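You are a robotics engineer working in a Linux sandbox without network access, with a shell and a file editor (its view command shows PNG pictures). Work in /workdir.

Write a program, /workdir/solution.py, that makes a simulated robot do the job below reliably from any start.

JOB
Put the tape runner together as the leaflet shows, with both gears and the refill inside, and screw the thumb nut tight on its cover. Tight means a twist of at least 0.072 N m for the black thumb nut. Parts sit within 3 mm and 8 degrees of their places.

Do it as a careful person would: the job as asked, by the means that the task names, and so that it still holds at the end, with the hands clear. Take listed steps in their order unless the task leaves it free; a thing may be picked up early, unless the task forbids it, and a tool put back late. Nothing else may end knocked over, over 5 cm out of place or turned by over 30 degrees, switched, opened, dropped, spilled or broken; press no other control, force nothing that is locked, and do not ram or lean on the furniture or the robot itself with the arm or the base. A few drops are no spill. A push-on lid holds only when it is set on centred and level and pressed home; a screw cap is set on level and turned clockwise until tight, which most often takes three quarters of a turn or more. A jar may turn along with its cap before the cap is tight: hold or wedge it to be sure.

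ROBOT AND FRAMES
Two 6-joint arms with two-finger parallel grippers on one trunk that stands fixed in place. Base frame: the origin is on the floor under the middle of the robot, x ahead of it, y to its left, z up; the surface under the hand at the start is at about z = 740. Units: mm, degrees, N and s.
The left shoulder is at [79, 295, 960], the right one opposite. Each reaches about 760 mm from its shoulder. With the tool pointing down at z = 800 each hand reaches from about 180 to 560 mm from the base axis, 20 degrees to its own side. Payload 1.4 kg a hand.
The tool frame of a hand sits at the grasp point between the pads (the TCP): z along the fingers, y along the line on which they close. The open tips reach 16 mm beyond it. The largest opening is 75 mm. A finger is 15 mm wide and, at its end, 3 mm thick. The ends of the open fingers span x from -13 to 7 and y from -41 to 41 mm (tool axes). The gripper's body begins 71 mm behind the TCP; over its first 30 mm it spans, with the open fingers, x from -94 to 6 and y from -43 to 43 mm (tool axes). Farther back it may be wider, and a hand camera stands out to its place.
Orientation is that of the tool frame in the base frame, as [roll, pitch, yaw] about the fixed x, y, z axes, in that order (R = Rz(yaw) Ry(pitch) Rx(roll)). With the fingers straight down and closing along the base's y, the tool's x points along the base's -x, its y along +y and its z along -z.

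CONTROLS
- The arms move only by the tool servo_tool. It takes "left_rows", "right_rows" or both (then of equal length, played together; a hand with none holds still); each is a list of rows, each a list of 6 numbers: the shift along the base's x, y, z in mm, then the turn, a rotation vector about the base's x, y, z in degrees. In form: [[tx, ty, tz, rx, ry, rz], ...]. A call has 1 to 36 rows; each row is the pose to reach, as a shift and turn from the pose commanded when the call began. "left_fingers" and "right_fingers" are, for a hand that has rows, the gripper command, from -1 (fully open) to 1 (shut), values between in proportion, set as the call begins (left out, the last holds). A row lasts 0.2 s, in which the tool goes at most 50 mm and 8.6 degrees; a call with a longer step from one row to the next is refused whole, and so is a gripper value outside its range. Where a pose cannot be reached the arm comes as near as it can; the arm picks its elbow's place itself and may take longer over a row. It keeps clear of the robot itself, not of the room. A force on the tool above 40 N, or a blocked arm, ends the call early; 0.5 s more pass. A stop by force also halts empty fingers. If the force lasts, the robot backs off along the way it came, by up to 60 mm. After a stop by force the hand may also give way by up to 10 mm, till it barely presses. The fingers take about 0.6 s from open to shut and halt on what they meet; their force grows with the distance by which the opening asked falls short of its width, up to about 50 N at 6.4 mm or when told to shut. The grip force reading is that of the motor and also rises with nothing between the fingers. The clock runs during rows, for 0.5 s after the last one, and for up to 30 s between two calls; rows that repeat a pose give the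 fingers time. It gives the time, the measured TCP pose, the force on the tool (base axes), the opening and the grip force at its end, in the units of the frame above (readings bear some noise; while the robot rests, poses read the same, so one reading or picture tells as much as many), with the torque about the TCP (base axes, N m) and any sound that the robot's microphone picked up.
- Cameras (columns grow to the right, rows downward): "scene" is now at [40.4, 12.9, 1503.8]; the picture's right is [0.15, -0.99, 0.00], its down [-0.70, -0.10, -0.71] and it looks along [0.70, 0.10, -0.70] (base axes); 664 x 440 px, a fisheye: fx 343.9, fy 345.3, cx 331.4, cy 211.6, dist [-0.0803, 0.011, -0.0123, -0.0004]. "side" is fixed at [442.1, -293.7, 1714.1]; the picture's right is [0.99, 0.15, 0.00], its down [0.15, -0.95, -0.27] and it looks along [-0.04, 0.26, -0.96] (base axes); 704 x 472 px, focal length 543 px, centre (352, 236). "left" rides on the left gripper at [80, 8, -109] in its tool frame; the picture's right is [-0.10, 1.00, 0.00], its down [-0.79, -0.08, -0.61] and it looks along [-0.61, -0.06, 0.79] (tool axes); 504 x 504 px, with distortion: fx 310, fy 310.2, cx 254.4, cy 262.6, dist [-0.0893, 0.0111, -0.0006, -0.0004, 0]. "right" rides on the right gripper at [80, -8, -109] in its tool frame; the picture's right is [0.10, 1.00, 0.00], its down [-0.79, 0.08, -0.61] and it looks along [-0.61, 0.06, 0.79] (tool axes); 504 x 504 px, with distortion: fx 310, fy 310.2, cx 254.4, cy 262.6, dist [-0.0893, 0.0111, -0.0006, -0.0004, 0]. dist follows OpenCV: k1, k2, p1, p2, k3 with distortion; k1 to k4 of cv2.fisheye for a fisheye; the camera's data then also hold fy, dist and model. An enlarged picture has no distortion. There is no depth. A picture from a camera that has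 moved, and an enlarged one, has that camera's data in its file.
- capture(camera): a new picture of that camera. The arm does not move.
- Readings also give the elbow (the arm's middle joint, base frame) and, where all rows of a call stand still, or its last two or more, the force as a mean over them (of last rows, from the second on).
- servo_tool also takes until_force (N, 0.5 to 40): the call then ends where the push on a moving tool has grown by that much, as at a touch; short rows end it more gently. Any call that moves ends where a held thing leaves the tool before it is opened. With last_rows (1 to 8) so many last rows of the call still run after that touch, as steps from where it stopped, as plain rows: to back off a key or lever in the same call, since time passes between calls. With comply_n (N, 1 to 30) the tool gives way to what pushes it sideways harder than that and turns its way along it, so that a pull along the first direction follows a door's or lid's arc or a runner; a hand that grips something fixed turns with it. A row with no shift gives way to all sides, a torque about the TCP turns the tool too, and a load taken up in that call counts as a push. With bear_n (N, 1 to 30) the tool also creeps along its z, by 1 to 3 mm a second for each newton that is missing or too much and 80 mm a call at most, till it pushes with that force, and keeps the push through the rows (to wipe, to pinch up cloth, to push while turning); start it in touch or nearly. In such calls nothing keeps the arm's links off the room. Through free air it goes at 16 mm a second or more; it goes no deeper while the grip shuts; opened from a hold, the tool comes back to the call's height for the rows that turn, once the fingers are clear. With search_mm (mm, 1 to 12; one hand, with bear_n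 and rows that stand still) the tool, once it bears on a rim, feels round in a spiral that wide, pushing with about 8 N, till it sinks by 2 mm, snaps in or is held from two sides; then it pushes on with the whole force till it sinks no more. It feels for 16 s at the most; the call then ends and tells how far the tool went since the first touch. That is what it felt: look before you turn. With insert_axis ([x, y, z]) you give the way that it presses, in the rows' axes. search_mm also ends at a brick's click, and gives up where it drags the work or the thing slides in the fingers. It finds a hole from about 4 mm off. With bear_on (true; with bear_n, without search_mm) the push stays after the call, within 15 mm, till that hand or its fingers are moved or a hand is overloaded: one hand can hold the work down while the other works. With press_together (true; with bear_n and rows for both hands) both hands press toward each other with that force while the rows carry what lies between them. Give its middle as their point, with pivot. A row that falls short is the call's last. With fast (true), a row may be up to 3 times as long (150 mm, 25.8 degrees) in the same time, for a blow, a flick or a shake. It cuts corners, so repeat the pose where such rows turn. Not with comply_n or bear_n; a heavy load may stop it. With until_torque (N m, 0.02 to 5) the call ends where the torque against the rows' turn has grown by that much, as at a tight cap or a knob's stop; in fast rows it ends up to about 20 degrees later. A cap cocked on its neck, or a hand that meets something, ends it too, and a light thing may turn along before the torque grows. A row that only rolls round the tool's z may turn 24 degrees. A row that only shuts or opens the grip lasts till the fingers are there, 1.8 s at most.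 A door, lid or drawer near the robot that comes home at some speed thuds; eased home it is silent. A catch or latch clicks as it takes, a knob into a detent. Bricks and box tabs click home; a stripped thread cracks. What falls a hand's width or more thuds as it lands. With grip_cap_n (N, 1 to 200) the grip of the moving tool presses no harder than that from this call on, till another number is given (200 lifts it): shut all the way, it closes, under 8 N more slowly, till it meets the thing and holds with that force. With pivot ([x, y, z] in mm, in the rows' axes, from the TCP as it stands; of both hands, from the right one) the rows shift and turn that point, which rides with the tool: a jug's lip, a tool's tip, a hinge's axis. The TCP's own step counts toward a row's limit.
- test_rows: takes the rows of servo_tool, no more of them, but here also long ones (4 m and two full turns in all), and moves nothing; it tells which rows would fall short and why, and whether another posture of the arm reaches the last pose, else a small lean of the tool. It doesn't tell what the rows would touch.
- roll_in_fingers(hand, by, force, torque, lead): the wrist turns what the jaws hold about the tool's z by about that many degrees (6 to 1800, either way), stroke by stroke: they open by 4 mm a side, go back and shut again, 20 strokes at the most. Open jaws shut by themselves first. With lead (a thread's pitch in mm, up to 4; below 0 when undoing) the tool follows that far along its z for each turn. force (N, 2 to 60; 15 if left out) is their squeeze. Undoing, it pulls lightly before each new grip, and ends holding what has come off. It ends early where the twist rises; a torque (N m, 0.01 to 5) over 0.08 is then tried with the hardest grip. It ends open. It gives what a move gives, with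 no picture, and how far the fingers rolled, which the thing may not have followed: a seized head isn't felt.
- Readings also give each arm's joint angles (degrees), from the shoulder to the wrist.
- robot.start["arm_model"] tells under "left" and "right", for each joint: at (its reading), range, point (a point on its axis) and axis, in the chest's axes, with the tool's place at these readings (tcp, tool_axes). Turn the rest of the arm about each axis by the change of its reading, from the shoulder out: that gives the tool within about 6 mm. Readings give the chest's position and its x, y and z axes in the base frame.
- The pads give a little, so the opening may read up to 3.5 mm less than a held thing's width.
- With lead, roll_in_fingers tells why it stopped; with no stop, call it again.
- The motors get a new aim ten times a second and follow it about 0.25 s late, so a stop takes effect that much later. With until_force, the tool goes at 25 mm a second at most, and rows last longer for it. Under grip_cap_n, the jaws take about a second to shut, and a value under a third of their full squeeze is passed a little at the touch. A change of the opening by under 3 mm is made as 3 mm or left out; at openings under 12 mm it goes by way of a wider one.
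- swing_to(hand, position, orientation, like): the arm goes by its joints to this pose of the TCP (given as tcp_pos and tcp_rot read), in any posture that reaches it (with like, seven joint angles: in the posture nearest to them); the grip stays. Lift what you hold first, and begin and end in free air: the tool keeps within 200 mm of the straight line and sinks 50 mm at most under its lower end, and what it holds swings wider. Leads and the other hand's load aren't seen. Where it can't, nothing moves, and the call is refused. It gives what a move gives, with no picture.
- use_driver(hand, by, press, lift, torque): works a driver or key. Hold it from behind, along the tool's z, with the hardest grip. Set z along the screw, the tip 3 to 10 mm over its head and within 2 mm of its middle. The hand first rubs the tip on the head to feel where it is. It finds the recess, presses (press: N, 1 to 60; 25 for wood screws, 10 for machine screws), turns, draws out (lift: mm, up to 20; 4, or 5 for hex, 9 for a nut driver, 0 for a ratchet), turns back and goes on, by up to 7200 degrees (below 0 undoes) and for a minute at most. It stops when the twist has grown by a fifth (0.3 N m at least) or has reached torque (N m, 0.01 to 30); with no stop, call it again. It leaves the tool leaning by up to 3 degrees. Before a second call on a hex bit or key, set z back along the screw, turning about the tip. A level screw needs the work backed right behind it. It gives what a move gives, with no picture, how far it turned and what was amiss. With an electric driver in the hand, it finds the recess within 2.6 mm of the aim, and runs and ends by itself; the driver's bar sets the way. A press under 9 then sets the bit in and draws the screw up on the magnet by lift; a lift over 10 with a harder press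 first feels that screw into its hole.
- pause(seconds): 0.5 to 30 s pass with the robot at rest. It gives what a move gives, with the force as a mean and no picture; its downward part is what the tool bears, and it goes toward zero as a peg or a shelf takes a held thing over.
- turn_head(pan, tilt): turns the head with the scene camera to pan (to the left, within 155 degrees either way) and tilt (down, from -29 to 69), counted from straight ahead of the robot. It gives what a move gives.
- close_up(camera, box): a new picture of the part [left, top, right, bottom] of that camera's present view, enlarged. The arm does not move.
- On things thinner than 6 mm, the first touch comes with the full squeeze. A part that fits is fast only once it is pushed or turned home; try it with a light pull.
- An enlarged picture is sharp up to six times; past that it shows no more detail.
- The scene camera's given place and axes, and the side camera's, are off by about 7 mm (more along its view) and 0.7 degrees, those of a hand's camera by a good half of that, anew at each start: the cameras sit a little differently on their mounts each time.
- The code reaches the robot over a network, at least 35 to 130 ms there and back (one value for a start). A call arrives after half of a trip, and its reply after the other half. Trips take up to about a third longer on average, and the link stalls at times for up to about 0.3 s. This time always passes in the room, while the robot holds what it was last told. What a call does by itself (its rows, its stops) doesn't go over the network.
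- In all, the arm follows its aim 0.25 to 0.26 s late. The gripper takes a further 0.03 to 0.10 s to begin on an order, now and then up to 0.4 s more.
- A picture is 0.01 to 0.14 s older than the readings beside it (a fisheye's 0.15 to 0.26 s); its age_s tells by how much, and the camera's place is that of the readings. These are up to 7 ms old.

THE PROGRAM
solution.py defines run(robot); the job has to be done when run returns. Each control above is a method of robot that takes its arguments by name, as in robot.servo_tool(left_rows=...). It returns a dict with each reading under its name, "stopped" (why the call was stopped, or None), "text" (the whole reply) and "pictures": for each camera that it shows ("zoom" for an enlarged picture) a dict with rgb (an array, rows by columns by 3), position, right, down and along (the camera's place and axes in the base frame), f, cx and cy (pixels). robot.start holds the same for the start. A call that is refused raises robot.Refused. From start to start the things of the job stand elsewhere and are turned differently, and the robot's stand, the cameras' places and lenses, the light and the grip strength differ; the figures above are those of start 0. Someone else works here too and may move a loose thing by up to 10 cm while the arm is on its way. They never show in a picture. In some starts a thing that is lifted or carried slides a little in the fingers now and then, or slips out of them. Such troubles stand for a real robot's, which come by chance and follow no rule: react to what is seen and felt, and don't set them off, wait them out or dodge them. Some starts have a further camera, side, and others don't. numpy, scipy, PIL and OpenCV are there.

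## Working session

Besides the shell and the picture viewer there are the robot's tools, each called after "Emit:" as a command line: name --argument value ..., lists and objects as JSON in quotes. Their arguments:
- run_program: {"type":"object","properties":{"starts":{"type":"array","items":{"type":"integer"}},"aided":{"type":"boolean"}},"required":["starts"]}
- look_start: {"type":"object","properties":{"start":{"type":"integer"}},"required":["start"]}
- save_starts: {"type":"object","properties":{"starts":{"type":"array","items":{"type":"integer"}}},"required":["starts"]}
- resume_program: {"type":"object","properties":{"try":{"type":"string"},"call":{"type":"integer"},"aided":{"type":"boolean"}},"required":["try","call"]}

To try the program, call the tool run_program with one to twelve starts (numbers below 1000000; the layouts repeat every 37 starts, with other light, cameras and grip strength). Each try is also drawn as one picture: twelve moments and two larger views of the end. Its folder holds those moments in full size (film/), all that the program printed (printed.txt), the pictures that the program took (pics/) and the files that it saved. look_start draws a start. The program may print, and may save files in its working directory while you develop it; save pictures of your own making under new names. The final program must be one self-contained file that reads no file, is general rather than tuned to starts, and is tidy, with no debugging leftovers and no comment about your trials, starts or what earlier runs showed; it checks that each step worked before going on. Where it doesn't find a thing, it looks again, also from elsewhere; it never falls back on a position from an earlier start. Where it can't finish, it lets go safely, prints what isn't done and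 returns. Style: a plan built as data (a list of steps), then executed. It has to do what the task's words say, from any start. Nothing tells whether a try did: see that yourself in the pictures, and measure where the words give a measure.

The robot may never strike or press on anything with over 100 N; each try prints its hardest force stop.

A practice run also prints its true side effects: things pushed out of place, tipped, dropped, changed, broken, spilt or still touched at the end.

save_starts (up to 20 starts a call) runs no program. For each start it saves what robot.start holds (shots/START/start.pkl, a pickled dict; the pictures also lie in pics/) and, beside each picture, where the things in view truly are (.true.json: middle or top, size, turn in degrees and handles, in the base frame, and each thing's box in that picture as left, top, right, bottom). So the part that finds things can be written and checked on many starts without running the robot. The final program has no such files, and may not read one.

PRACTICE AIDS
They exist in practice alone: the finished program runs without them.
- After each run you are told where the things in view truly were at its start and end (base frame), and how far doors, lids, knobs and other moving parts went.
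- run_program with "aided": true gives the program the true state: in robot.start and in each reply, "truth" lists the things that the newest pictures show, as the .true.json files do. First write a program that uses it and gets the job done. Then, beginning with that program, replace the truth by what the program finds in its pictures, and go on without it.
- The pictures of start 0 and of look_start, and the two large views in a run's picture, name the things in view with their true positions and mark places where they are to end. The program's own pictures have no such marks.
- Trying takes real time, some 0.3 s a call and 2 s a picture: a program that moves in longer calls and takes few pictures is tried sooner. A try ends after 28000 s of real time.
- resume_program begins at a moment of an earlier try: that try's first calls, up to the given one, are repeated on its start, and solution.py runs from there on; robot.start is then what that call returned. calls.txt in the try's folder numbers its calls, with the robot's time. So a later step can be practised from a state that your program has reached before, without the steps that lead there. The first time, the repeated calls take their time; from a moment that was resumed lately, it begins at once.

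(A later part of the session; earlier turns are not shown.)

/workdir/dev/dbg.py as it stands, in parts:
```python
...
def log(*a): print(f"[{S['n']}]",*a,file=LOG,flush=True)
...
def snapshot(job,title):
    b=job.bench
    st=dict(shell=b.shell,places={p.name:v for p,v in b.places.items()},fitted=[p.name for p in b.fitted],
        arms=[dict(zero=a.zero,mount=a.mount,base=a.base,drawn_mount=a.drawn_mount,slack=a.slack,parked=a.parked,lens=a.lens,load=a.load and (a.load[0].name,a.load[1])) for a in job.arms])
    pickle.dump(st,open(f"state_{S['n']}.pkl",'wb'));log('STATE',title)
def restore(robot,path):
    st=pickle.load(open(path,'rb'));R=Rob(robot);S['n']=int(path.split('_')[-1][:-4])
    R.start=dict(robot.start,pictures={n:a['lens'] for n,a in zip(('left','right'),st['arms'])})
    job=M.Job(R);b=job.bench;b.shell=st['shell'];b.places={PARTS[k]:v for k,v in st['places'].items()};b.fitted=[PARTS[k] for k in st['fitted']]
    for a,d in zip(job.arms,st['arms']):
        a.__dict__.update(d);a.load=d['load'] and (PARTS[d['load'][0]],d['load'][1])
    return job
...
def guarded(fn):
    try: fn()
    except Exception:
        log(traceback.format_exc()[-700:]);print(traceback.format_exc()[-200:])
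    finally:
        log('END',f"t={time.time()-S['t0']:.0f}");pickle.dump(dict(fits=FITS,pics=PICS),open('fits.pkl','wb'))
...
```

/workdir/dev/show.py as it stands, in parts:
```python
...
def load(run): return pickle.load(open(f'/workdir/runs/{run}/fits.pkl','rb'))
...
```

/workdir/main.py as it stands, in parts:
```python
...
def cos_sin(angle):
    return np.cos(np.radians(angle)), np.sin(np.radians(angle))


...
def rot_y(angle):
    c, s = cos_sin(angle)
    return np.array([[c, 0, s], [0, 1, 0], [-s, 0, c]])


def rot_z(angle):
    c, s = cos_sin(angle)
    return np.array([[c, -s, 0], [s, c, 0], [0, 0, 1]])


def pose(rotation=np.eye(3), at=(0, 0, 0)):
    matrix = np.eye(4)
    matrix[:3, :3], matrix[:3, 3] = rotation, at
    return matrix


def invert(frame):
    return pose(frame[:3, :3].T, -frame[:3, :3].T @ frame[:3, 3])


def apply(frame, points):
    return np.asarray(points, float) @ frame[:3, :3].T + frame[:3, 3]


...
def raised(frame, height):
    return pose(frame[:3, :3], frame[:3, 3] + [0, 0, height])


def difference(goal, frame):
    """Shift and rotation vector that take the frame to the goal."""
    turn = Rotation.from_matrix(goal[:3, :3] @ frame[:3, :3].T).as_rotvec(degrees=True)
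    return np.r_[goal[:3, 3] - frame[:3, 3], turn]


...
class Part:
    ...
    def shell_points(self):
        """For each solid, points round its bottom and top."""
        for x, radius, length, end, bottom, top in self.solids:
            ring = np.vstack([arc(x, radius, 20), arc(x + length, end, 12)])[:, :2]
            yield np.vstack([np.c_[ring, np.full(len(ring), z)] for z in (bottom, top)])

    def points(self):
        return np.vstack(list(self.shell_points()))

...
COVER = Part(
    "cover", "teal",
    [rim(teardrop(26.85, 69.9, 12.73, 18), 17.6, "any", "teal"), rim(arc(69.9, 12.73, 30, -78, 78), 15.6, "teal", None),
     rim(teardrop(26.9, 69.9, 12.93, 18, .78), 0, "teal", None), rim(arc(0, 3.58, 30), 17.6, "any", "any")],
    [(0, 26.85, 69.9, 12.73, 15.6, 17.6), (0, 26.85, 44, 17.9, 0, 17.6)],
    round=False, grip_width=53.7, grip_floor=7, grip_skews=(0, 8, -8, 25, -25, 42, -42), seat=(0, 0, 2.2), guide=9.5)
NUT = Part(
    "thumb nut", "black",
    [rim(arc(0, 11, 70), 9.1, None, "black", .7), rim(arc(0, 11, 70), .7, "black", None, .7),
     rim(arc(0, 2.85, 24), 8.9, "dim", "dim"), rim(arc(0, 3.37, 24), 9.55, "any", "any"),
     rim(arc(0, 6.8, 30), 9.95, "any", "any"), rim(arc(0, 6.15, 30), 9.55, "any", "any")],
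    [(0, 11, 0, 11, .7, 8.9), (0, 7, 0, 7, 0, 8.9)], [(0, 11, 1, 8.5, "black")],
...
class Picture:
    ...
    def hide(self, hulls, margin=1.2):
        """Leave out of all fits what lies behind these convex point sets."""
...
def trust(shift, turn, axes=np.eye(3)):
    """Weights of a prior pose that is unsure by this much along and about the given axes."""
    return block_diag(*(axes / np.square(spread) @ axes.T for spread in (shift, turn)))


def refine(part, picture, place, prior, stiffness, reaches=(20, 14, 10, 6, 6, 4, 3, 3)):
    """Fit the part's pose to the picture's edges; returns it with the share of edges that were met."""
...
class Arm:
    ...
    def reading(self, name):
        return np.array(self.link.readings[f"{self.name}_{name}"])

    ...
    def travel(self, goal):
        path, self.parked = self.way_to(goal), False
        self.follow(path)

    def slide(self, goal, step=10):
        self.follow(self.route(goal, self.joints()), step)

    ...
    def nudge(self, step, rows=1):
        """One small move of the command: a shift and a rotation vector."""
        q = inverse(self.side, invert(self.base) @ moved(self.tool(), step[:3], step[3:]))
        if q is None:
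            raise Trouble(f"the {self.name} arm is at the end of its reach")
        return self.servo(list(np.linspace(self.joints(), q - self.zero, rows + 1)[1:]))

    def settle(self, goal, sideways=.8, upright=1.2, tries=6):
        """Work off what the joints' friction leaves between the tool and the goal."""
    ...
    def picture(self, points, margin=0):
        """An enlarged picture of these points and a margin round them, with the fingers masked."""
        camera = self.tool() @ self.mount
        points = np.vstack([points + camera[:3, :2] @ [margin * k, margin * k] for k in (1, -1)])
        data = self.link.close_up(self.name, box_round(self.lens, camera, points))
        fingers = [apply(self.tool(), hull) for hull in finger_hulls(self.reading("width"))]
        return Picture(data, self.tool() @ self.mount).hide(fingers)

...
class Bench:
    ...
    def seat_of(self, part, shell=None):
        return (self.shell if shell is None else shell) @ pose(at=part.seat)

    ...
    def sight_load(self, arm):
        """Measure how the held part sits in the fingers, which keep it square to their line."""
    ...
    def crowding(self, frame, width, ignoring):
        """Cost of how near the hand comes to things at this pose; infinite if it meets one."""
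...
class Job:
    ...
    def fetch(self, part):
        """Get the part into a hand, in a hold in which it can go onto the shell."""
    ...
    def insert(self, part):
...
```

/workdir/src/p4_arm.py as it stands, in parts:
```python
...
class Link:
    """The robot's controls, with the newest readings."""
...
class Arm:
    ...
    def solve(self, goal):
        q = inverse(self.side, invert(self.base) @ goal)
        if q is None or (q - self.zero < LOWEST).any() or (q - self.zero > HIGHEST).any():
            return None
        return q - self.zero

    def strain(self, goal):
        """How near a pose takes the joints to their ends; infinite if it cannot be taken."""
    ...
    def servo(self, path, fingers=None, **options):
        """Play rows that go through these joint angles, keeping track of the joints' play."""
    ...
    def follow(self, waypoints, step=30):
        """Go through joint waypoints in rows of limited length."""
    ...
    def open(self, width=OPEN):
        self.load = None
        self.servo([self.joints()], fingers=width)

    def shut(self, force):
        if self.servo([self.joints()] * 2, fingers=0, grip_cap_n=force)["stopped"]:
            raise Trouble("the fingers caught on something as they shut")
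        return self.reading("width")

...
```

```bash
cd /workdir; cat src/p8_*.py src/p9_*.py; cat dev/dbg.py; cat dev/s.py dev/d.sh dev/show.py
```

```text
# ------------------------------------------------------------------------------ the job

class Job:
    def __init__(self, robot):
        self.link = Link(robot)
        self.arms = [Arm(self.link, name) for name in ("left", "right")]
        self.bench = Bench(self.link, self.arms)
        self.planner = Planner(self.bench)

    def use(self, arm):
        for other in self.arms:
            if other is not arm:
                other.park()
        return arm

    def prepare(self, _):
        self.bench.survey([RED_GEAR, BLUE_GEAR, REFILL, COVER, NUT])
        for arm in self.arms:
            calibrate(self.use(arm), self.bench.shell)

    def locate(self, part):
        bench = self.bench
        if bench.places.get(part) is None:
            bench.survey([other for other in bench.places if other not in bench.fitted])
        if bench.places[part] is None:
            raise Trouble(f"the {part.name} is not in sight")
        plans = self.planner.plans(part)
        nearest = max(self.arms, key=lambda arm: arm.side * bench.places[part][1, 3])
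        bench.inspect(self.use(plans[0][0] if plans else nearest), part)

    def pick(self, part):
        """Take the part up; returns the arm and whether the hold suits the shell."""
        bench, place = self.bench, self.bench.places[part]
        for arm, hold, direct in self.planner.plans(part)[:10]:
            above = place @ pose(at=(0, 0, part.height - part.grip_floor + 20)) @ hold.tool
            high = raised(above, max(0, BOARD_TOP + CARRY + 16 - above[2, 3]))
            if arm.solve(above) is not None and arm.solve(high) is not None \
                    and self.use(arm).can_take(high, above, place @ hold.tool):
                break
        else:
            raise Trouble(f"no hand can take the {part.name} where it lies")
        arm.travel(high)
        arm.open(hold.opening)
        arm.slide(above)
        picture = arm.picture(apply(place, part.points()), 8)
        place, quality = search(part, picture, [place], 8, trust((5, 5, 1.5), (1.5, 1.5, 5)))
        if quality < .4:
            bench.places[part] = None
            raise Trouble(f"the {part.name} has been moved")
        bench.places[part] = place = bench.steadied(place)
        goal = place @ hold.tool
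        arm.slide(moved(goal, place[:3, 2] * (part.height - part.grip_floor + 4)))
        arm.settle(moved(goal, place[:3, 2] * (part.height - part.grip_floor + 4)), 1.2, 3, 3)
        arm.slide(raised(goal, 1), 5)
        if np.linalg.norm(arm.settle(goal, 1, 1)[:3]) > 3.5:
            raise Trouble(f"the fingers did not get round the {part.name}")
        if not -5 < arm.shut(part.grip_force) - part.grip_width < 3 + abs(hold.skew) / 3:
            raise Trouble(f"the fingers missed the {part.name}")
        in_hand = invert(arm.tool()) @ place
        in_hand[1, 3] = 0
        arm.load = part, in_hand
        arm.rise(CARRY)
        bench.sight_load(arm)
        return arm, direct

    def let_go(self, arm):
        part = arm.load[0]
        self.bench.places[part] = arm.tool() @ arm.load[1]
        arm.open(arm.reading("width") + 10)
        arm.slide(raised(arm.tool(), part.height + 12))
        arm.rise(CARRY)

    def lay_down(self, arm):
        """Lay the held part on the board so that it can be taken in a better hold."""
        part, tool = arm.load[0], invert(arm.load[1])
        spots = self.planner.spots(part, self.planner.seating_holds(part))
        place = self.planner.staging(arm, part, tool, part.grip_width + 10, spots)[1]
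        if place is None:
            raise Trouble(f"there is no room to lay the {part.name} down")
        arm.travel(raised(place @ tool, CARRY + 3))
        self.bench.sight_load(arm)
        goal = place @ invert(arm.load[1])
        arm.slide(raised(goal, 3))
        arm.settle(goal, 3, 1, 4)
        self.let_go(arm)

    def line_up(self, arm):
        """Bring the held part just over its seat; returns the tool's goal."""
        bench, part = self.bench, arm.load[0]
        seat = self.planner.seating(arm, part, invert(arm.load[1]))[1]
        over = raised(bench.shell @ seat @ invert(arm.load[1]), CARRY + 3 - part.seat[2] * (part is not NUT))
        aside = min((moved(over, over[:3, 1] * [side, side, 0]) for side in (75, -75)),
                    key=lambda frame: arm.strain(frame) + bench.crowding(frame, OPEN, part))
        arm.travel(aside if np.isfinite(arm.strain(aside)) else over)
        shell = bench.sight_shell(arm, bench.shell, 3)
        arm.travel(over)
        arm.slide(raised(shell @ seat @ invert(arm.load[1]), part.guide + 6))
        bench.sight_load(arm)
        return bench.sight_shell(arm, shell, 1) @ seat @ invert(arm.load[1])

    def lower(self, arm, goal, guide):
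        """Lower the held part to the goal, feeling round wherever it catches; true if it got there."""
        arm.settle(raised(goal, guide + 3), .6, 2, 8)
        lead, felt, offset = 0, 0, np.zeros(6)
        for _ in range(70):
            gap, before = difference(goal, arm.tool()), arm.tool()[2, 3]
            step = np.zeros(6)
            if lead < 9:
                step = .5 * gap * (1 if -gap[2] > guide - 2 else .3)
                step[2] = -min(3, 11 - lead)
            elif -gap[2] < 1.5 or -gap[2] < 3 and felt >= 4:
                break
            elif felt == 30:
                return False
            else:
                felt += 1
                swing = min(1, .5 + felt / 16) * np.r_[4 * np.array(cos_sin(felt * 160)), 0, 0, 0, 2 * np.sin(felt * 2)]
                step, offset = swing - offset + gap * [.25, .25, 0, .25, .25, .25], swing
            arm.nudge(step, 1 if step[2] else 3)
            lead = max(0, lead + arm.tool()[2, 3] - before - step[2])
        arm.nudge(np.r_[0, 0, lead, 0, 0, 0] - offset)
        return -gap[2] < 3

    def is_seated(self, arm, part):
        """Look whether the part lies in its seat; if it does not, note where it lies."""
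        bench = self.bench
        arm.open()
        arm.go_to_see(apply(bench.seat_of(part), part.middle()), lean=0, clearance=CARRY)
        seat = bench.seat_of(part, bench.sight_shell(arm, bench.shell, 3, [part]))
        picture = arm.picture(apply(seat, part.points()), 12)
        picture.hide([apply(seat, [(*(point[:2] - part.seat[:2]), z) for point in arc(0, 3, 8)
                                   for z in (part.height, 27 - part.seat[2])])], .5)
        place, quality = search(part, picture, [seat, raised(seat, 4), bench.places[part]], 5, trust((2, 2, 3), 4))
        bench.places[part] = place if quality > .3 else None
        gap = difference(seat, place)
        return quality > .3 and np.linalg.norm(gap[:3]) < 2.2 and tilt_of(invert(seat) @ place) < 3

    def fetch(self, part):
        """Get the part into a hand, in a hold in which it can go onto the shell."""
        for _ in range(4):
            for arm in self.arms:
                if arm.load:
                    self.lay_down(arm)
            self.locate(part)
            arm, direct = self.pick(part)
            if direct:
                return arm
        raise Trouble(f"no hold on the {part.name} suits the shell")

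    def insert(self, part):
        arm = self.fetch(part)
        for _ in range(3):
            if self.lower(arm, self.line_up(arm), part.guide):
                break
            arm.rise(CARRY)
        else:
            raise Trouble(f"the {part.name} would not go down")
        self.let_go(arm)
        if not self.is_seated(arm, part):
            raise Trouble(f"the {part.name} is not in its place")
        self.bench.fitted.append(part)
        del self.bench.places[part]

    def recover(self):
        """After trouble: forget a part that has left the fingers, and get the hands up."""
        for arm in self.arms:
            if arm.load and arm.has_lost():
                self.bench.places[arm.load[0]] = None
                arm.load = None
            if not arm.parked:
                if not arm.load:
                    arm.open(min(OPEN, arm.reading("width") + 10))
                arm.rise(CARRY)
                if not arm.load:
                    arm.open()


PLAN = [
    ("find the shell and calibrate the arms", Job.prepare, SHELL),
    ("put the red gear on the tall stud", Job.insert, RED_GEAR),
    ("put the blue gear on the short post", Job.insert, BLUE_GEAR),
    ("put the refill over both hubs", Job.insert, REFILL),
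    ("put the cover on", Job.insert, COVER),
]
ATTEMPTS = 6


def carry_out(job, title, action, part):
    for _ in range(ATTEMPTS):
        try:
            action(job, part)
            return True
        except Trouble as trouble:
            print(f"{title}: {trouble}")
        try:
            job.recover()
        except Trouble as trouble:
            print(f"{title}: {trouble}")
    return False


def run(robot):
    job = Job(robot)
    for index, step in enumerate(PLAN):
        if not carry_out(job, *step):
            print("Not done: " + "; ".join(title for title, _, _ in PLAN[index:]))
            break
"""Development wrapper: logs fits, moves and truth, and saves the job's state for resuming."""
import sys, time, pickle, traceback, functools, inspect, os
sys.path.insert(0,'/workdir')
import numpy as np, cv2
import main as M
np.set_printoptions(precision=1,suppress=True,linewidth=200)
LOG=open('dbg.txt','w');FITS=[];S=dict(n=0,truth={},depth=0,t0=time.time(),job=None)
NAMES={'shell':'grey runner shell','red gear':'large red gear','blue gear':'small blue gear','refill':'tape refill','cover':'teal runner cover','thumb nut':'black thumb nut'}
def log(*a): print(f"[{S['n']}]",*a,file=LOG,flush=True)
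def ps(P): return 'None' if P is None else f"{P[:3,3]} yaw {M.bearing(P[:,0]):.1f} tilt {M.tilt_of(P):.1f}"
class Rob:
    def __init__(s,r): s.r=r;s.start=r.start;s.Refused=r.Refused
    def __getattr__(s,name):
        f=getattr(s.r,name)
        def g(**kw):
            S['n']+=1;r=f(**kw)
            if r.get('pictures'):
                S['truth']={t['name']:t for t in r.get('truth',[])}
            if r.get('stopped'): log('  STOP',r['stopped'])
            for k in r:
                if 'sound' in k or 'heard' in k: log('  SOUND',k,r[k])
            if name=='test_rows' and 'fall short' in r['text']: log('  TEST',r['text'][:170])
            return r
        return g
_P=M.Picture.__init__
def pinit(s,data,camera):
    _P(s,data,camera);s.data=data;s.n=S['n'];s.truth=S['truth']
M.Picture.__init__=pinit
PICS={}
def wrapfit(name):
    f=getattr(M,name)
    def g(part,pic,*a,**k):
        S['depth']+=1
        try: r=f(part,pic,*a,**k)
        finally: S['depth']-=1
        if not S['depth']:
            who=inspect.stack()[1].function;t=pic.truth.get(NAMES[part.name])
            log(f'  {who} {part.name} q={r[1]:.2f}',ps(r[0]),f"| true mid-est {np.array(t['centre'])-M.apply(r[0],part.middle())} yaw {t['yaw']} tilt {t['tilt']}" if t else '')
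            if pic.n not in PICS: PICS[pic.n]=dict(png=cv2.imencode('.png',pic.data['rgb'])[1],data={k:v for k,v in pic.data.items() if k!='rgb'},camera=pic.camera,truth=pic.truth)
            FITS.append(dict(fn=name,who=who,part=part.name,n=pic.n,hidden=np.packbits(pic.hidden),a=a,k=k,r=r))
        return r
    setattr(M,name,g)
wrapfit('refine');wrapfit('search')
def wrap(cls,name,before=None,after=None):
    f=getattr(cls,name)
    @functools.wraps(f)
    def g(*a,**k):
        if before: before(*a,**k)
        r=f(*a,**k)
        if after: after(r,*a,**k)
        return r
    setattr(cls,name,g)
def nm(a): return [getattr(x,'name','') for x in a if hasattr(x,'name')]
for n in [n for n in vars(M.Job) if not n.startswith('_') and n!='use']:
    wrap(M.Job,n,before=lambda s,*a,n=n,**k:log(n,nm(a),f"t={time.time()-S['t0']:.0f}"))
wrap(M,'solve_errors',after=lambda r,arm,sh,si,tips:log(f'  cal {arm.name} n={len(si)} tips={len(tips)} misfit {r:.2f} zero',arm.zero,'mount',arm.mount[:3,3],'base',arm.base[:3,3]))
wrap(M.Arm,'settle',after=lambda r,*a,**k:log('  settle',r))
wrap(M.Arm,'shut',after=lambda r,*a,**k:log('  shut',r))
wrap(M.Planner,'plans',after=lambda r,s,p:log('  plans',len(r),[(a.name,round(M.bearing(-h.tool[:,0])),h.lean,h.skew,d) for a,h,d in r[:2]]))
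wrap(M.Bench,'sight_load',after=lambda r,s,arm:log('  in hand',arm.load[1][:3,3],'up',np.degrees(arm.load[1][:2,2]),'x',np.degrees(arm.load[1][1,0]).round(1)))
TRACE={'on':False}
wrap(M.Arm,'nudge',after=lambda r,arm,step,*a,**k:TRACE['on'] and log('    nudge',step,'->',(M.difference(arm.tool(),TRACE['goal'])),arm.reading('ft_force')))
def lo(s,arm,goal,*a): TRACE.update(on=True,goal=goal)
wrap(M.Job,'lower',before=lo,after=lambda r,*a:(TRACE.update(on=False),log('  lower ->',r)))
PARTS={p.name:p for p in (M.SHELL,M.RED_GEAR,M.BLUE_GEAR,M.REFILL,M.COVER,M.NUT)}
def snapshot(job,title):
    b=job.bench
    st=dict(shell=b.shell,places={p.name:v for p,v in b.places.items()},fitted=[p.name for p in b.fitted],
        arms=[dict(zero=a.zero,mount=a.mount,base=a.base,drawn_mount=a.drawn_mount,slack=a.slack,parked=a.parked,lens=a.lens,load=a.load and (a.load[0].name,a.load[1])) for a in job.arms])
    pickle.dump(st,open(f"state_{S['n']}.pkl",'wb'));log('STATE',title)
def restore(robot,path):
    st=pickle.load(open(path,'rb'));R=Rob(robot);S['n']=int(path.split('_')[-1][:-4])
    R.start=dict(robot.start,pictures={n:a['lens'] for n,a in zip(('left','right'),st['arms'])})
    job=M.Job(R);b=job.bench;b.shell=st['shell'];b.places={PARTS[k]:v for k,v in st['places'].items()};b.fitted=[PARTS[k] for k in st['fitted']]
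    for a,d in zip(job.arms,st['arms']):
        a.__dict__.update(d);a.load=d['load'] and (PARTS[d['load'][0]],d['load'][1])
    return job
M.PLAN[:]=[(t,(lambda job,part,f=f,t=t:(getattr(job,f.__name__)(part),snapshot(job,t))[0]),p) for t,f,p in M.PLAN]
def guarded(fn):
    try: fn()
    except Exception:
        log(traceback.format_exc()[-700:]);print(traceback.format_exc()[-200:])
    finally:
        log('END',f"t={time.time()-S['t0']:.0f}");pickle.dump(dict(fits=FITS,pics=PICS),open('fits.pkl','wb'))
def run(robot): guarded(lambda:M.run(Rob(robot)))
_T=M.Trouble.__init__
def tinit(s,*a): _T(s,*a);log('TROUBLE',*a)
M.Trouble.__init__=tinit
def resume(robot,path,first,last=99,attempts=None):
    def go():
        job=restore(robot,path)
        if attempts: M.ATTEMPTS=attempts
        for step in M.PLAN[first:last]:
            if not M.carry_out(job,*step): break
    guarded(go)
def _hold(s,force):
    T=s.tool();log('HOLD',f"{s.name[0]}{M.bearing(-T[:,0]):.0f}/{M.tilt_of(T@M.pose(M.DOWN)):.0f}")
wrap(M.Arm,'shut',before=lambda s,force,*a,**k:_hold(s,force))
"""s.py pattern: one-line-per-event digest of runs"""
import sys,glob,re
for r in sorted(glob.glob('/workdir/runs/'+sys.argv[1]+'*')):
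    out=[];lo=None
    for l in open(r+'/dbg.txt'):
        m=re.match(r'\[(\d+)\]\s*(.*)',l)
        if not m:
            if 'Error' in l: out.append('!!'+l.strip())
            continue
        n,t=int(m[1]),m[2]
        if t.startswith('STATE'): out.append(f'OK@{n}\n     ')
        elif t.startswith('TROUBLE'): out.append(f'[{n}]!{t[8:]}!')
        elif t.startswith('STOP'): out.append(f'[{n}]STOP({t[5:90]})')
        elif t.startswith('SOUND'): out.append(f'[{n}]{t[6:70]}')
        elif t.startswith('lower ->'): out.append(f'lower{n-lo}{t[9]}')
        elif t.startswith('lower'): lo=n
        elif t.startswith('lay_down'): out.append('laydown')
        elif t.startswith('pick ['): out.append('pick-'+re.search(r"'(\w+)",t)[1])
        elif t.startswith('HOLD'): out.append(t[5:])
        elif t.startswith('shut'): out.append('w'+t[5:])
        elif t.startswith('END'): out.append(f'END {n} {t[4:]}')
    print(r.split('/')[-1],' '.join(out))
#!/bin/sh
# d.sh run [from-pattern]: compact log
r=$(ls -d /workdir/runs/$1* | tail -1)
sed -n "/${2:-STATE find}/,\$p" $r/dbg.txt | grep -v "nudge" | sed 's/| true mid-est/| T/; s/  */ /g' | cut -c1-${3:-150}
"""show.py run [filter...]: overlay sheet of logged fits"""
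import sys,pickle,glob;sys.path.insert(0,'/workdir')
import numpy as np,cv2,main as M
PARTS={p.name:p for p in (M.SHELL,M.RED_GEAR,M.BLUE_GEAR,M.REFILL,M.COVER,M.NUT)}
def load(run): return pickle.load(open(f'/workdir/runs/{run}/fits.pkl','rb'))
def picture(D,f):
    p=D['pics'][f['n']];rgb=cv2.imdecode(p['png'],1);pic=M.Picture(dict(p['data'],rgb=rgb),p['camera']);pic.rgb=rgb;pic.truth=p['truth']
    pic.hidden=np.unpackbits(f['hidden'])[:pic.hidden.size].reshape(pic.hidden.shape);return pic
def draw(part,pic,place,text='',size=400):
    im=pic.rgb.copy();cs,_=cv2.findContours(pic.hidden,cv2.RETR_LIST,cv2.CHAIN_APPROX_SIMPLE);cv2.drawContours(im,cs,-1,(0,160,255),1)
    o=M.Outline(part,pic,place)
    if len(o.pixels):
        d,w=o.match(3)
        for p,dd,ww in zip(o.pixels,d,w): cv2.circle(im,tuple(np.round(p*8).astype(int)),11,(0,255,0) if abs(dd)<1.5 and ww>.3 else (255,0,255),-1,cv2.LINE_AA,3)
    im=cv2.resize(im,(size,size),interpolation=cv2.INTER_AREA);cv2.putText(im,text,(3,14),0,.5,(0,0,0),3);cv2.putText(im,text,(3,14),0,.5,(255,255,255),1);return im
def sheet(ims,path='/workdir/v/f.png',n=4):
    h=ims[0].shape[0];n=min(n,len(ims));S=np.zeros((h*((len(ims)+n-1)//n),h*n,3),np.uint8)
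    for k,i in enumerate(ims): S[h*(k//n):h*(k//n+1),h*(k%n):h*(k%n+1)]=i
    cv2.imwrite(path,S[...,::-1])
if __name__=='__main__':
    ims=[]
    for a in sys.argv[1:]:
        if '_start' in a: D=load(a);continue
        for f in D['fits']:
            if a==str(f['n']) or (not a.isdigit() and all(x in f['who']+' '+f['part'] for x in a.split(','))):
                ims.append(draw(PARTS[f['part']],picture(D,f),f['r'][0],f"{f['n']} {f['who']} {f['r'][1]:.2f}"))
    sheet(ims[:16])
```

View /workdir/start0/pics/000_scene.png

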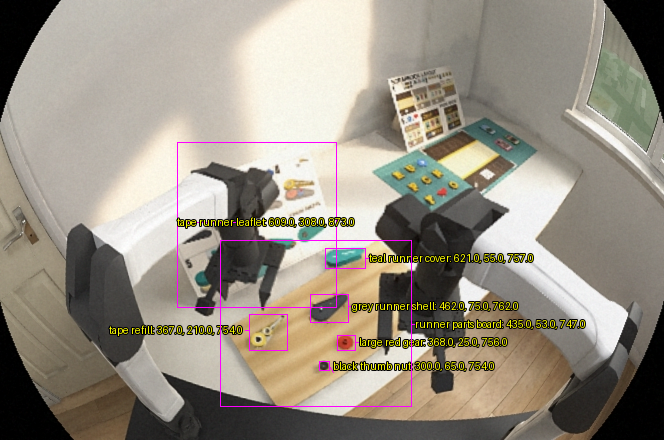

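```bash
cd /workdir; ls runs/019_start49; dev/d.sh 019_start49 "STATE put the refill"; cat runs/019_start49/printed.txt; tail -5 runs/019_start49/calls.txt; python3 -c "
import json
d=json.load(open('shots/0/pics/000_scene.true.json'))
for t in (d if isinstance(d,list) else d.get('things',d)): print(t)"
```

```text
calls.txt
dbg.txt
film
film.png
fits.pkl
pics
printed.txt
solution.py
state_128.pkl
state_176.pkl
state_249.pkl
state_298.pkl
state_68.pkl
[249] STATE put the refill over both hubs
[249] insert ['cover'] t=235
[249] fetch ['cover'] t=235
[249] locate ['cover'] t=235
[249] plans 9 [('right', 180, 10, 0, True), ('right', 180, 20, 0, True)]
[255] inspect cover q=0.98 [ 543.3 -229.4 749.6] yaw -75.3 tilt 1.5 | T [ 6.7 3.1 -1.1] yaw -74.0 tilt 0
[255] pick ['cover'] t=242
[255] plans 9 [('right', 180, 10, 0, True), ('right', 180, 20, 0, True)]
[260] pick cover q=0.96 [ 544.4 -229.3 751. ] yaw -74.9 tilt 0.9 | T [ 5.4 3.1 -2.2] yaw -74.0 tilt 0
[262] settle [-0.3 0. -1.2 -0. 0.3 -0.2]
[264] settle [-0.1 0.3 -0.7 0. 0.1 0.2]
[264] HOLD r105/10
[265] shut 53.4
[268] sight_load cover q=0.94 [ 542. -229.4 789.5] yaw -74.7 tilt 1.7 | T [ 6.7 3. -2. ] yaw -74.0 tilt 1
[268] in hand [ 2.9 -0.1 22. ] up [-11.8 0.3] x -0.3
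[268] line_up ['right'] t=252
[270] sight_shell shell q=0.79 [474.8 5.2 748.8] yaw -90.9 tilt 0.0 | T [ 4.6 -0.3 -0.3] yaw -90.0 tilt 0
[273] sight_load cover q=0.93 [475.6 4.4 766.8] yaw -91.0 tilt 0.7 | T [ 3.9 -0.7 -0.9] yaw -90.0 tilt 0
[273] in hand [ 3. -0.1 21.8] up [-12.1 0.3] x -0.3
[274] sight_shell shell q=1.00 [475.2 5.6 748.8] yaw -90.8 tilt 0.0 | T [ 4.2 -0.7 -0.3] yaw -90.0 tilt 0
[274] lower ['right'] t=260
[282] settle [ 0. 0.8 0.9 0. -0.1 0.1]
[290] lower -> True
[290] let_go ['right'] t=281
[293] is_seated ['right', 'cover'] t=283
[297] sight_shell shell q=0.79 [474.6 5.2 749. ] yaw -90.7 tilt 0.0 | T [ 4.8 -0.3 -0.5] yaw -90.0 tilt 0
[298] is_seated cover q=0.93 [474.4 4.6 750.9] yaw -90.9 tilt 0.7 | T [ 5.1 0.1 -0.1] yaw -90.0 tilt 0
[298] STATE put the cover on
[298] END t=287
294 316.0 s servo_tool
295 316.1 s test_rows
296 318.4 s servo_tool
297 318.5 s close_up
298 318.6 s close_up
{'name': 'large red gear', 'centre': [368.0, 25.0, 756.0], 'size': [37.0, 37.0, 14.0], 'yaw': -95.0, 'tilt': 0, 'foot_top_z': [749.0, 763.0], 'box': [337, 335, 355, 350]}
{'name': 'small blue gear', 'centre': [534.0, -192.0, 756.0], 'size': [23.0, 23.0, 14.0], 'yaw': 167.0, 'tilt': 0, 'foot_top_z': [749.0, 763.0]}
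{'name': 'tape refill', 'centre': [367.0, 210.0, 754.0], 'size': [109.0, 38.0, 10.0], 'yaw': -31.0, 'tilt': 0, 'foot_top_z': [749.0, 759.0], 'box': [249, 314, 287, 350]}
{'name': 'teal runner cover', 'centre': [621.0, 55.0, 757.0], 'size': [110.0, 54.0, 18.0], 'yaw': -71.0, 'tilt': 13, 'foot_top_z': [738.0, 777.0], 'box': [325, 248, 365, 268]}
{'name': 'black thumb nut', 'centre': [300.0, 65.0, 754.0], 'size': [22.0, 22.0, 10.0], 'yaw': -96.0, 'tilt': 0, 'foot_top_z': [749.0, 759.0], 'box': [319, 361, 329, 370]}
{'name': 'grey runner shell', 'centre': [462.0, 75.0, 762.0], 'size': [110.0, 54.0, 27.0], 'yaw': -45.0, 'tilt': 0, 'foot_top_z': [749.0, 776.0], 'box': [310, 294, 348, 322]}
{'name': 'runner parts board', 'centre': [435.0, 53.0, 747.0], 'size': [500.0, 260.0, 15.0], 'yaw': -45.0, 'tilt': 0, 'foot_top_z': [740.0, 755.0], 'box': [220, 240, 411, 406]}
{'name': 'tape runner leaflet', 'centre': [609.0, 308.0, 873.0], 'size': [420.0, 193.0, 265.0], 'yaw': -48.0, 'tilt': 0, 'foot_top_z': [740.0, 1005.0], 'box': [177, 142, 336, 307]}
```

```bash
cd /workdir; cat > dev/range.py <<'E'
import sys,pickle,json,glob;sys.path.insert(0,'/workdir')
import numpy as np, main as M
st=pickle.load(open('shots/0/start.pkl','rb'))
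class R: start=st
link=M.Link(R);arms=[M.Arm(link,n) for n in('left','right')]
sh=set()
for i in range(37):
    for f in glob.glob(f'shots/{i}/pics/000_scene.true.json'):
        d=json.load(open(f));d=d if isinstance(d,list) else d['things']
        for t in d:
            if t['name']=='grey runner shell':
                c=np.array(t['centre'][:2])-28*np.array(M.cos_sin(t['yaw']));sh.add((round(c[0]/10)*10,round(c[1]/10)*10))
for s in sorted(sh):
    out=[]
    for arm in arms:
        o=[]
        for lean in (0,10,20,30):
            ok=[]
            for yaw in range(-180,180,3):
                rot=M.rot_z(yaw)@M.rot_y(-lean)@M.DOWN
                T=M.pose(rot,np.array([*s,749+19.8+4])-rot@[1,0,16])
                ok.append(np.isfinite(arm.strain(T)) and np.isfinite(arm.strain(M.raised(T,25))))
            best=run=0
            for k in ok*2:
                run=run+1 if k else 0;best=max(best,run)
            o.append(best*3)
        out.append(f'{arm.name} {o}')
    print(s,*out)
E
python3 dev/range.py
```

```text
(380, 100) left [240, 228, 216, 204] right [39, 228, 195, 183]
(430, -50) left [42, 228, 198, 186] right [237, 228, 219, 207]
(430, 0) left [237, 225, 219, 207] right [237, 225, 219, 207]
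(430, 50) left [237, 228, 219, 207] right [42, 228, 198, 186]
(430, 100) left [237, 228, 216, 204] right [0, 0, 120, 147]
(430, 150) left [237, 228, 216, 204] right [0, 0, 0, 96]
(440, 90) left [237, 228, 219, 207] right [0, 0, 120, 147]
(480, -50) left [0, 0, 114, 144] right [75, 228, 219, 201]
(480, 0) left [33, 228, 189, 177] right [33, 228, 189, 177]
(480, 50) left [75, 228, 219, 201] right [0, 0, 114, 144]
(480, 100) left [234, 228, 216, 210] right [0, 0, 0, 102]
(480, 150) left [234, 228, 216, 210] right [0, 0, 0, 0]
(530, 0) left [0, 0, 78, 129] right [0, 0, 78, 129]
(530, 50) left [12, 0, 150, 162] right [0, 0, 0, 90]
(530, 100) left [42, 228, 198, 183] right [0, 0, 0, 0]
(530, 150) left [69, 228, 219, 195] right [0, 0, 0, 0]
```

```bash
cd /workdir; cat > dev/nut1.py <<'E'
from dbg import *
from main import *
def stroke_range(job,arm,tool,centre):
    yaws=np.arange(0,720,4)
    ok=[np.isfinite(arm.strain(pose(rot_z(y),centre)@tool)) and np.isfinite(job.bench.crowding(pose(rot_z(y),centre)@tool,30,NUT)) for y in yaws]
    best=(0,0);run=0
    for y,k in zip(yaws,ok):
        run=run+1 if k else 0
        if run>best[0]: best=(run,y)
    return best[1]-8,(best[0]-1)*4-16
def sight_cover(job,arm,prior,doubt):
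    pic=arm.picture(apply(prior,COVER.points()),6)
    if arm.load: pic.hide([apply(arm.tool()@arm.load[1],p) for p in NUT.shell_points()],2)
    pl,q=M.refine(COVER,pic,prior,prior,trust((doubt,doubt,.5),(.3,.3,doubt/2)),(14,10,6,6,4,3,3))
    return pl
def tr(job,arm,tag,goal):
    pic=arm.picture(apply(goal,NUT.points()),25)
    t=pic.truth.get('black thumb nut');c=pic.truth.get('teal runner cover')
    cv2.imwrite(f"n_{S['n']}.png",pic.data['rgb'][...,::-1])
    log(tag,'nut-goal',difference(arm.tool()@HOLD[0],goal),'F',arm.reading('ft_force'),'M',arm.reading('moment').round(3).tolist(),'w',arm.reading('width'),'T',t and (t['centre'],t['yaw'],t['tilt']),c and (c['centre'],c['yaw']))
HOLD=[None]
def go(robot,path):
    job=restore(robot,path);b=job.bench
    import main
    H=main.holds
    main.holds=lambda p:(h for h in H(p) if h.lean==10)
    arm=job.fetch(NUT)
    tool=invert(arm.load[1]);centre=b.seat_of(NUT)[:3,3]
    y0,rng=stroke_range(job,arm,tool,centre);log('stroke',y0,rng)
    arm.travel(raised(pose(rot_z(y0),centre)@tool,25))
    cover=sight_cover(job,arm,b.seat_of(COVER),3)
    centre=apply(cover,[0,0,17.6])
    arm.slide(raised(pose(rot_z(y0),centre)@tool,13))
    b.sight_load(arm);tool=invert(arm.load[1]);HOLD[0]=arm.load[1]
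    cover=sight_cover(job,arm,cover,1);centre=apply(cover,[0,0,17.6])
    goal=pose(rot_z(y0),centre)
    arm.settle(raised(goal@tool,11),.6,2,8)
    tr(job,arm,'hover',goal)
    pickle.dump((y0,rng,centre,HOLD[0]),open('nutinfo.pkl','wb'))
    snapshot(job,'hover')
    lead=0
    for i in range(9):
        gap,before=difference(goal@tool,arm.tool()),arm.tool()[2,3]
        step=.4*gap;step[2]=-min(2.5,10-lead)
        arm.nudge(step);lead=max(0,lead+arm.tool()[2,3]-before-step[2])
        tr(job,arm,f'down lead {lead:.1f}',goal)
        if lead>8: break
    snapshot(job,'down')
def run(robot): guarded(lambda:go(robot,'/workdir/runs/019_start49/state_298.pkl'))
E
cat > solution.py <<'E'
import sys; sys.path.insert(0,'/workdir/dev')
from nut1 import run
E
```

```text
(no output)
```

Emit:
resume_program --try "019_start49" --call 298 --aided true

```text
start 49: the program ran to its end; ended at 354 s after 43 calls; force stops 0; side effects: tr nut is still touched; picture: runs/020_start49/film.png
truly, at the start (base frame, mm): large red gear middle [412.0, -50.0, 756.0], turned 179.0 degrees; small blue gear middle [452.0, -300.0, 747.0], turned 23.0 degrees; tape refill middle [499.0, 215.0, 754.0], turned -151.0 degrees; teal runner cover middle [557.0, -253.0, 758.0], turned -74.0 degrees; black thumb nut middle [446.0, -120.0, 754.0], turned -70.0 degrees; runner parts board middle [445.0, -20.0, 747.0], turned -90.0 degrees; grey runner shell middle [480.0, -24.0, 762.0], turned -90.0 degrees
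truly, at the end (base frame, mm): large red gear middle [479.0, 5.0, 759.0], turned -179.0 degrees; small blue gear middle [479.0, -27.0, 759.0], turned 32.0 degrees; tape refill middle [479.0, -31.0, 760.0], turned -91.0 degrees; teal runner cover middle [480.0, -24.0, 761.0], turned -90.0 degrees; black thumb nut middle [479.0, 5.0, 780.0], turned 75.0 degrees; grey runner shell middle [479.0, -23.0, 763.0], turned -90.0 degrees; runner parts board middle [445.0, -20.0, 747.0], turned -90.0 degrees; tape runner leaflet middle [733.0, 91.0, 873.0], turned -95.0 degrees
```

```bash
cd /workdir; cut -c1-260 runs/020_start49/dbg.txt; cd runs/020_start49; python3 -c "
import cv2,glob,numpy as np
f=sorted(glob.glob('n_*.png'));ims=[cv2.resize(cv2.imread(x),(400,400)) for x in f]
while len(ims)%4: ims.append(ims[0]*0)
cv2.imwrite('/workdir/v/f.png',np.vstack([np.hstack(ims[i:i+4]) for i in range(0,len(ims),4)]))"
```

```text
[298] fetch ['thumb nut'] t=257
[298] locate ['thumb nut'] t=257
[298]   plans 15 [('right', 0, 10, 0, True), ('right', 15, 10, 0, True)]
[301]   inspect thumb nut q=0.77 [ 440.6 -118.9  748.3] yaw 0.0 tilt 0.7 | true mid-est [ 5.3 -1.2  1.2] yaw -70.0 tilt 0
[301] pick ['thumb nut'] t=259
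[301]   plans 15 [('right', 0, 10, 0, True), ('right', 15, 10, 0, True)]
[306]   pick thumb nut q=0.74 [ 440.3 -119.   749.1] yaw 0.0 tilt 0.4 | true mid-est [ 5.8 -1.   0.4] yaw -70.0 tilt 0
[310]   settle [-0.7  0.7 -0.3  0.2  0.2 -0. ]
[312]   settle [ 0.1 -0.4 -0.6 -0.2  0.  -0.1]
[312] HOLD r0/10
[313]   shut 20.0
[316]   sight_load thumb nut q=0.67 [ 437.6 -119.   790.5] yaw -0.0 tilt 0.6 | true mid-est [ 5.5 -1.   0.1] yaw -69.0 tilt 1
[316]   sight_load thumb nut q=0.67 [ 437.5 -119.   790.6] yaw -0.6 tilt 0.6 | true mid-est [ 5.5 -1.  -0. ] yaw -69.0 tilt 1
[316]   in hand [ 1.3  0.1 17.8] up [-8.5  0.1] x 0.0
[316] stroke 504 212
[319]   sight_cover cover q=0.80 [476.3   5.2 751.3] yaw -90.9 tilt 0.0 | true mid-est [ 3.2 -0.4 -0.1] yaw -90.0 tilt 0
[321]   sight_load thumb nut q=0.61 [474.2   4.5 782. ] yaw 144.0 tilt 0.4 | true mid-est [ 3.7 -1.6  1.5] yaw 75.0 tilt 1
[321]   sight_load thumb nut q=0.63 [474.4   4.5 782.2] yaw 144.4 tilt 0.5 | true mid-est [ 3.6 -1.5  1.4] yaw 75.0 tilt 1
[321]   in hand [ 1.3  0.1 17.8] up [-8.5  0.1] x 0.0
[322]   sight_cover cover q=0.80 [476.1   5.4 751.1] yaw -90.9 tilt 0.0 | true mid-est [ 3.4 -0.6  0.1] yaw -90.0 tilt 0
[328]   settle [ 0.3 -0.3  0.4  0.  -0.1 -0.1]
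[329] hover nut-goal [-0.4  0.3 10.6 -0.   0.1  0.1] F [ 9.9  7.2 -1.4] M [0.01, 0.08, 0.06] w 20.0 T ([478.0, 5.0, 784.0], 75.0, 1) ([479.0, -24.0, 765.0], -90.0)
[329] STATE hover
[331] down lead 1.8 nut-goal [-0.8 -0.1 10.  -0.1  0.2  0. ] F [ 2.2  2.1 -0.5] M [-0.05, -0.01, -0.04] w 20.0 T ([478.0, 5.0, 784.0], 75.0, 1) ([479.0, -24.0, 765.0], -90.0)
[333] down lead 2.4 nut-goal [-0.6  0.1  8.  -0.1  0.1  0.1] F [ 4.2  3.  -0.8] M [-0.04, 0.04, 0.04] w 20.0 T ([478.0, 5.0, 781.0], 75.0, 1) ([479.0, -24.0, 763.0], -90.0)
[335] down lead 3.1 nut-goal [-0.7 -0.   6.3 -0.   0.1  0.1] F [ 6.1  4.3 -1.3] M [-0.05, 0.02, -0.02] w 20.0 T ([478.0, 5.0, 780.0], 75.0, 1) ([479.0, -24.0, 761.0], -90.0)
[337] down lead 5.2 nut-goal [-0.3  0.2  5.8  0.2 -0.2 -0.2] F [3.1 2.3 1.2] M [0.02, 0.08, 0.02] w 20.0 T ([479.0, 5.0, 780.0], 75.0, 1) ([480.0, -24.0, 761.0], -90.0)
[339] down lead 7.7 nut-goal [-0.1  0.3  5.8  0.2 -0.2 -0.2] F [-2.  -0.1  0.3] M [0.01, 0.01, -0.01] w 20.0 T ([479.0, 5.0, 780.0], 75.0, 1) ([480.0, -24.0, 761.0], -90.0)
[341] down lead 9.4 nut-goal [-0.2  0.3  5.2  0.2 -0.2 -0.2] F [0.8 0.4 1.6] M [-0.02, 0.05, 0.0] w 20.0 T ([479.0, 5.0, 780.0], 75.0, 1) ([480.0, -24.0, 761.0], -90.0)
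[341] STATE down
[341] END t=318
```

View /workdir/v/f.png

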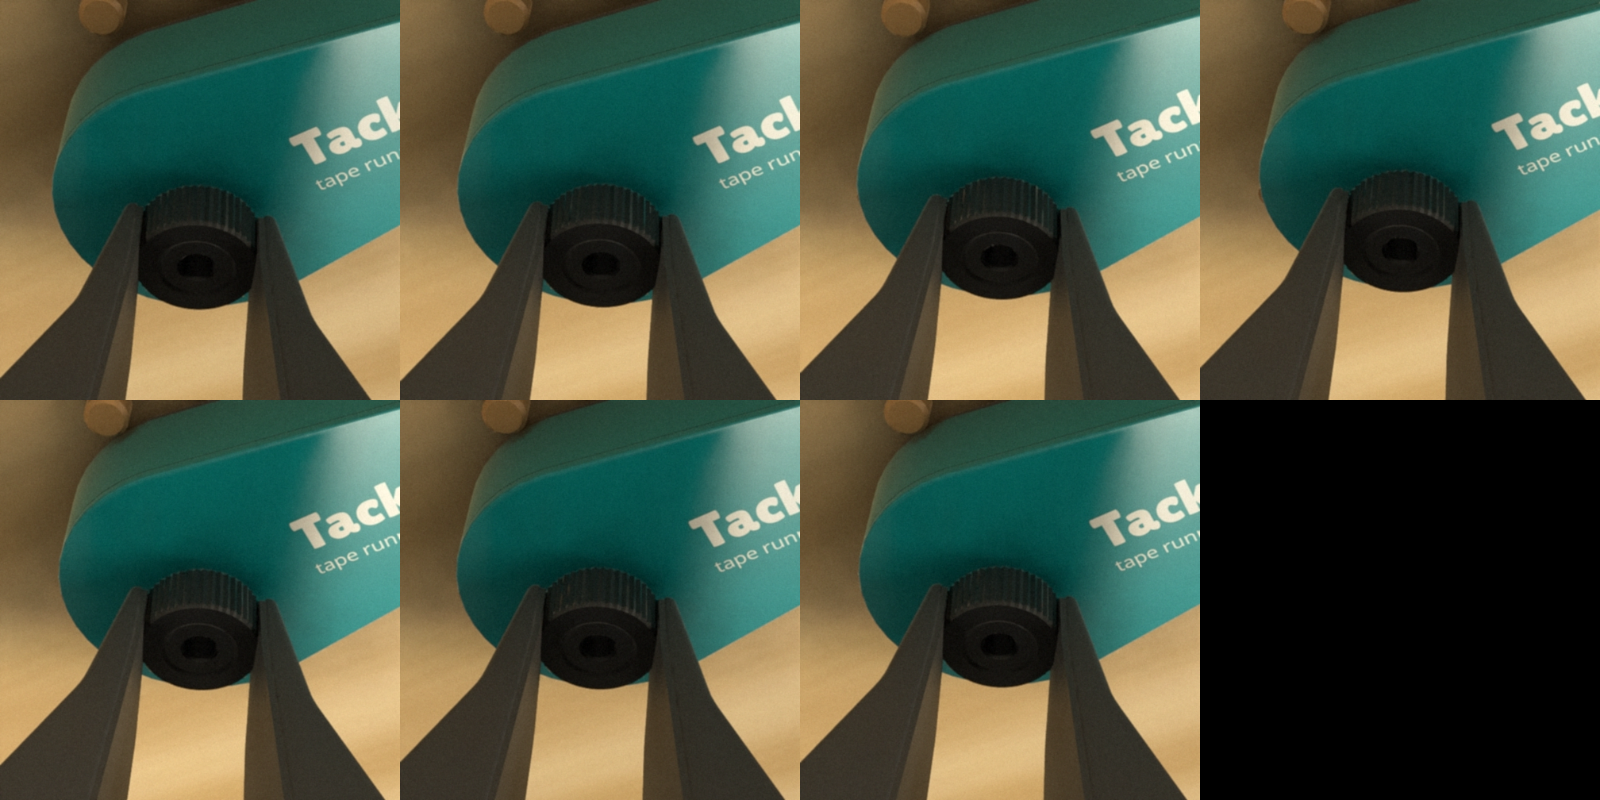

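```bash
cd /workdir; cat > dev/nut2.py <<'E'
from nut1 import *
import nut1
def go(robot,path):
    job=restore(robot,path);b=job.bench;arm=job.arms[1]
    y0,rng,centre,HOLD[0]=pickle.load(open('/workdir/runs/020_start49/nutinfo.pkl','rb'))
    tool=invert(HOLD[0]);goal=pose(rot_z(y0),centre)
    tr(job,arm,'start',goal)
    y=y0
    for stroke in range(3):
        for k in range(5):
            z=(arm.tool()@HOLD[0])[2,3]
            path=[arm.solve(pose(rot_z(y-d),[*centre[:2],z-4])@tool) for d in np.arange(5,41,5)]
            r=arm.servo(path);y-=40
            tr(job,arm,f'turn {y-y0}',pose(rot_z(y),centre))
        z=(arm.tool()@HOLD[0])[2,3]
        arm.load=None
        arm.servo([arm.solve(pose(rot_z(y),[*centre[:2],z])@tool)],fingers=32)
        tr(job,arm,f'open',pose(rot_z(y),centre))
        arm.follow([arm.solve(pose(rot_z(yy),[*centre[:2],z])@tool) for yy in np.arange(y+6,y0+1,6)]);y=y0
        arm.settle(pose(rot_z(y),[*centre[:2],z])@tool,.7,1)
        tr(job,arm,f'back',pose(rot_z(y),centre))
        arm.shut(20)
        tr(job,arm,f'shut',pose(rot_z(y),centre))
        snapshot(job,'stroke')
def run(robot): guarded(lambda:go(robot,'/workdir/runs/020_start49/state_341.pkl'))
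E
cat > solution.py <<'E'
import sys; sys.path.insert(0,'/workdir/dev')
from nut2 import run
E
sed -n '318,345p' runs/020_start49/calls.txt; ls runs/020_start49/ runs/020_start49/pics | head -40
```

```text
318 342.3 s servo_tool
319 342.4 s close_up
320 343.6 s servo_tool
321 343.6 s close_up
322 344.0 s close_up
323 344.8 s servo_tool
324 345.6 s servo_tool
325 346.4 s servo_tool
326 347.2 s servo_tool
327 348.0 s servo_tool
328 348.7 s servo_tool
329 348.8 s close_up
330 349.6 s servo_tool
331 349.6 s close_up
332 350.4 s servo_tool
333 350.5 s close_up
334 351.2 s servo_tool
335 351.3 s close_up
336 352.1 s servo_tool
337 352.1 s close_up
338 352.9 s servo_tool
339 352.9 s close_up
340 353.7 s servo_tool
341 353.8 s close_up
runs/020_start49/:
calls.txt
dbg.txt
film
film.png
fits.pkl
n_329.png
n_331.png
n_333.png
n_335.png
n_337.png
n_339.png
n_341.png
nutinfo.pkl
pics
printed.txt
solution.py
state_329.pkl
state_341.pkl

runs/020_start49/pics:
334_zoom.json
334_zoom.png
338_zoom.json
338_zoom.png
343_zoom.json
343_zoom.png
353_zoom.json
353_zoom.png
357_zoom.json
357_zoom.png
359_zoom.json
359_zoom.png
360_zoom.json
360_zoom.png
367_zoom.json
367_zoom.png
369_zoom.json
369_zoom.png
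371_zoom.json
```

Emit:
resume_program --try "020_start49" --call 341 --aided true

```text
start 49: the program ran to its end; ended at 424 s after 61 calls; force stops 0; side effects: tr cover is still touched; picture: runs/021_start49/film.png
truly, at the start (base frame, mm): large red gear middle [412.0, -50.0, 756.0], turned 179.0 degrees; small blue gear middle [452.0, -300.0, 747.0], turned 23.0 degrees; tape refill middle [499.0, 215.0, 754.0], turned -151.0 degrees; teal runner cover middle [557.0, -253.0, 758.0], turned -74.0 degrees; black thumb nut middle [446.0, -120.0, 754.0], turned -70.0 degrees; runner parts board middle [445.0, -20.0, 747.0], turned -90.0 degrees; grey runner shell middle [480.0, -24.0, 762.0], turned -90.0 degrees
truly, at the end (base frame, mm): tape refill middle [480.0, -31.0, 760.0], turned -92.0 degrees; teal runner cover middle [480.0, -23.0, 760.0], turned -89.0 degrees; black thumb nut middle [481.0, 4.0, 778.0], turned -97.0 degrees; grey runner shell middle [480.0, -24.0, 762.0], turned -90.0 degrees; runner parts board middle [445.0, -20.0, 747.0], turned -90.0 degrees; tape runner leaflet middle [733.0, 91.0, 873.0], turned -95.0 degrees
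 File "/workdir/main.py", line 499, in call
    raise Trouble(f"{control} was refused: {refusal}") from refusal
main.Trouble: servo_tool was refused: row 1 steps farther than a row can; nothing moved
```

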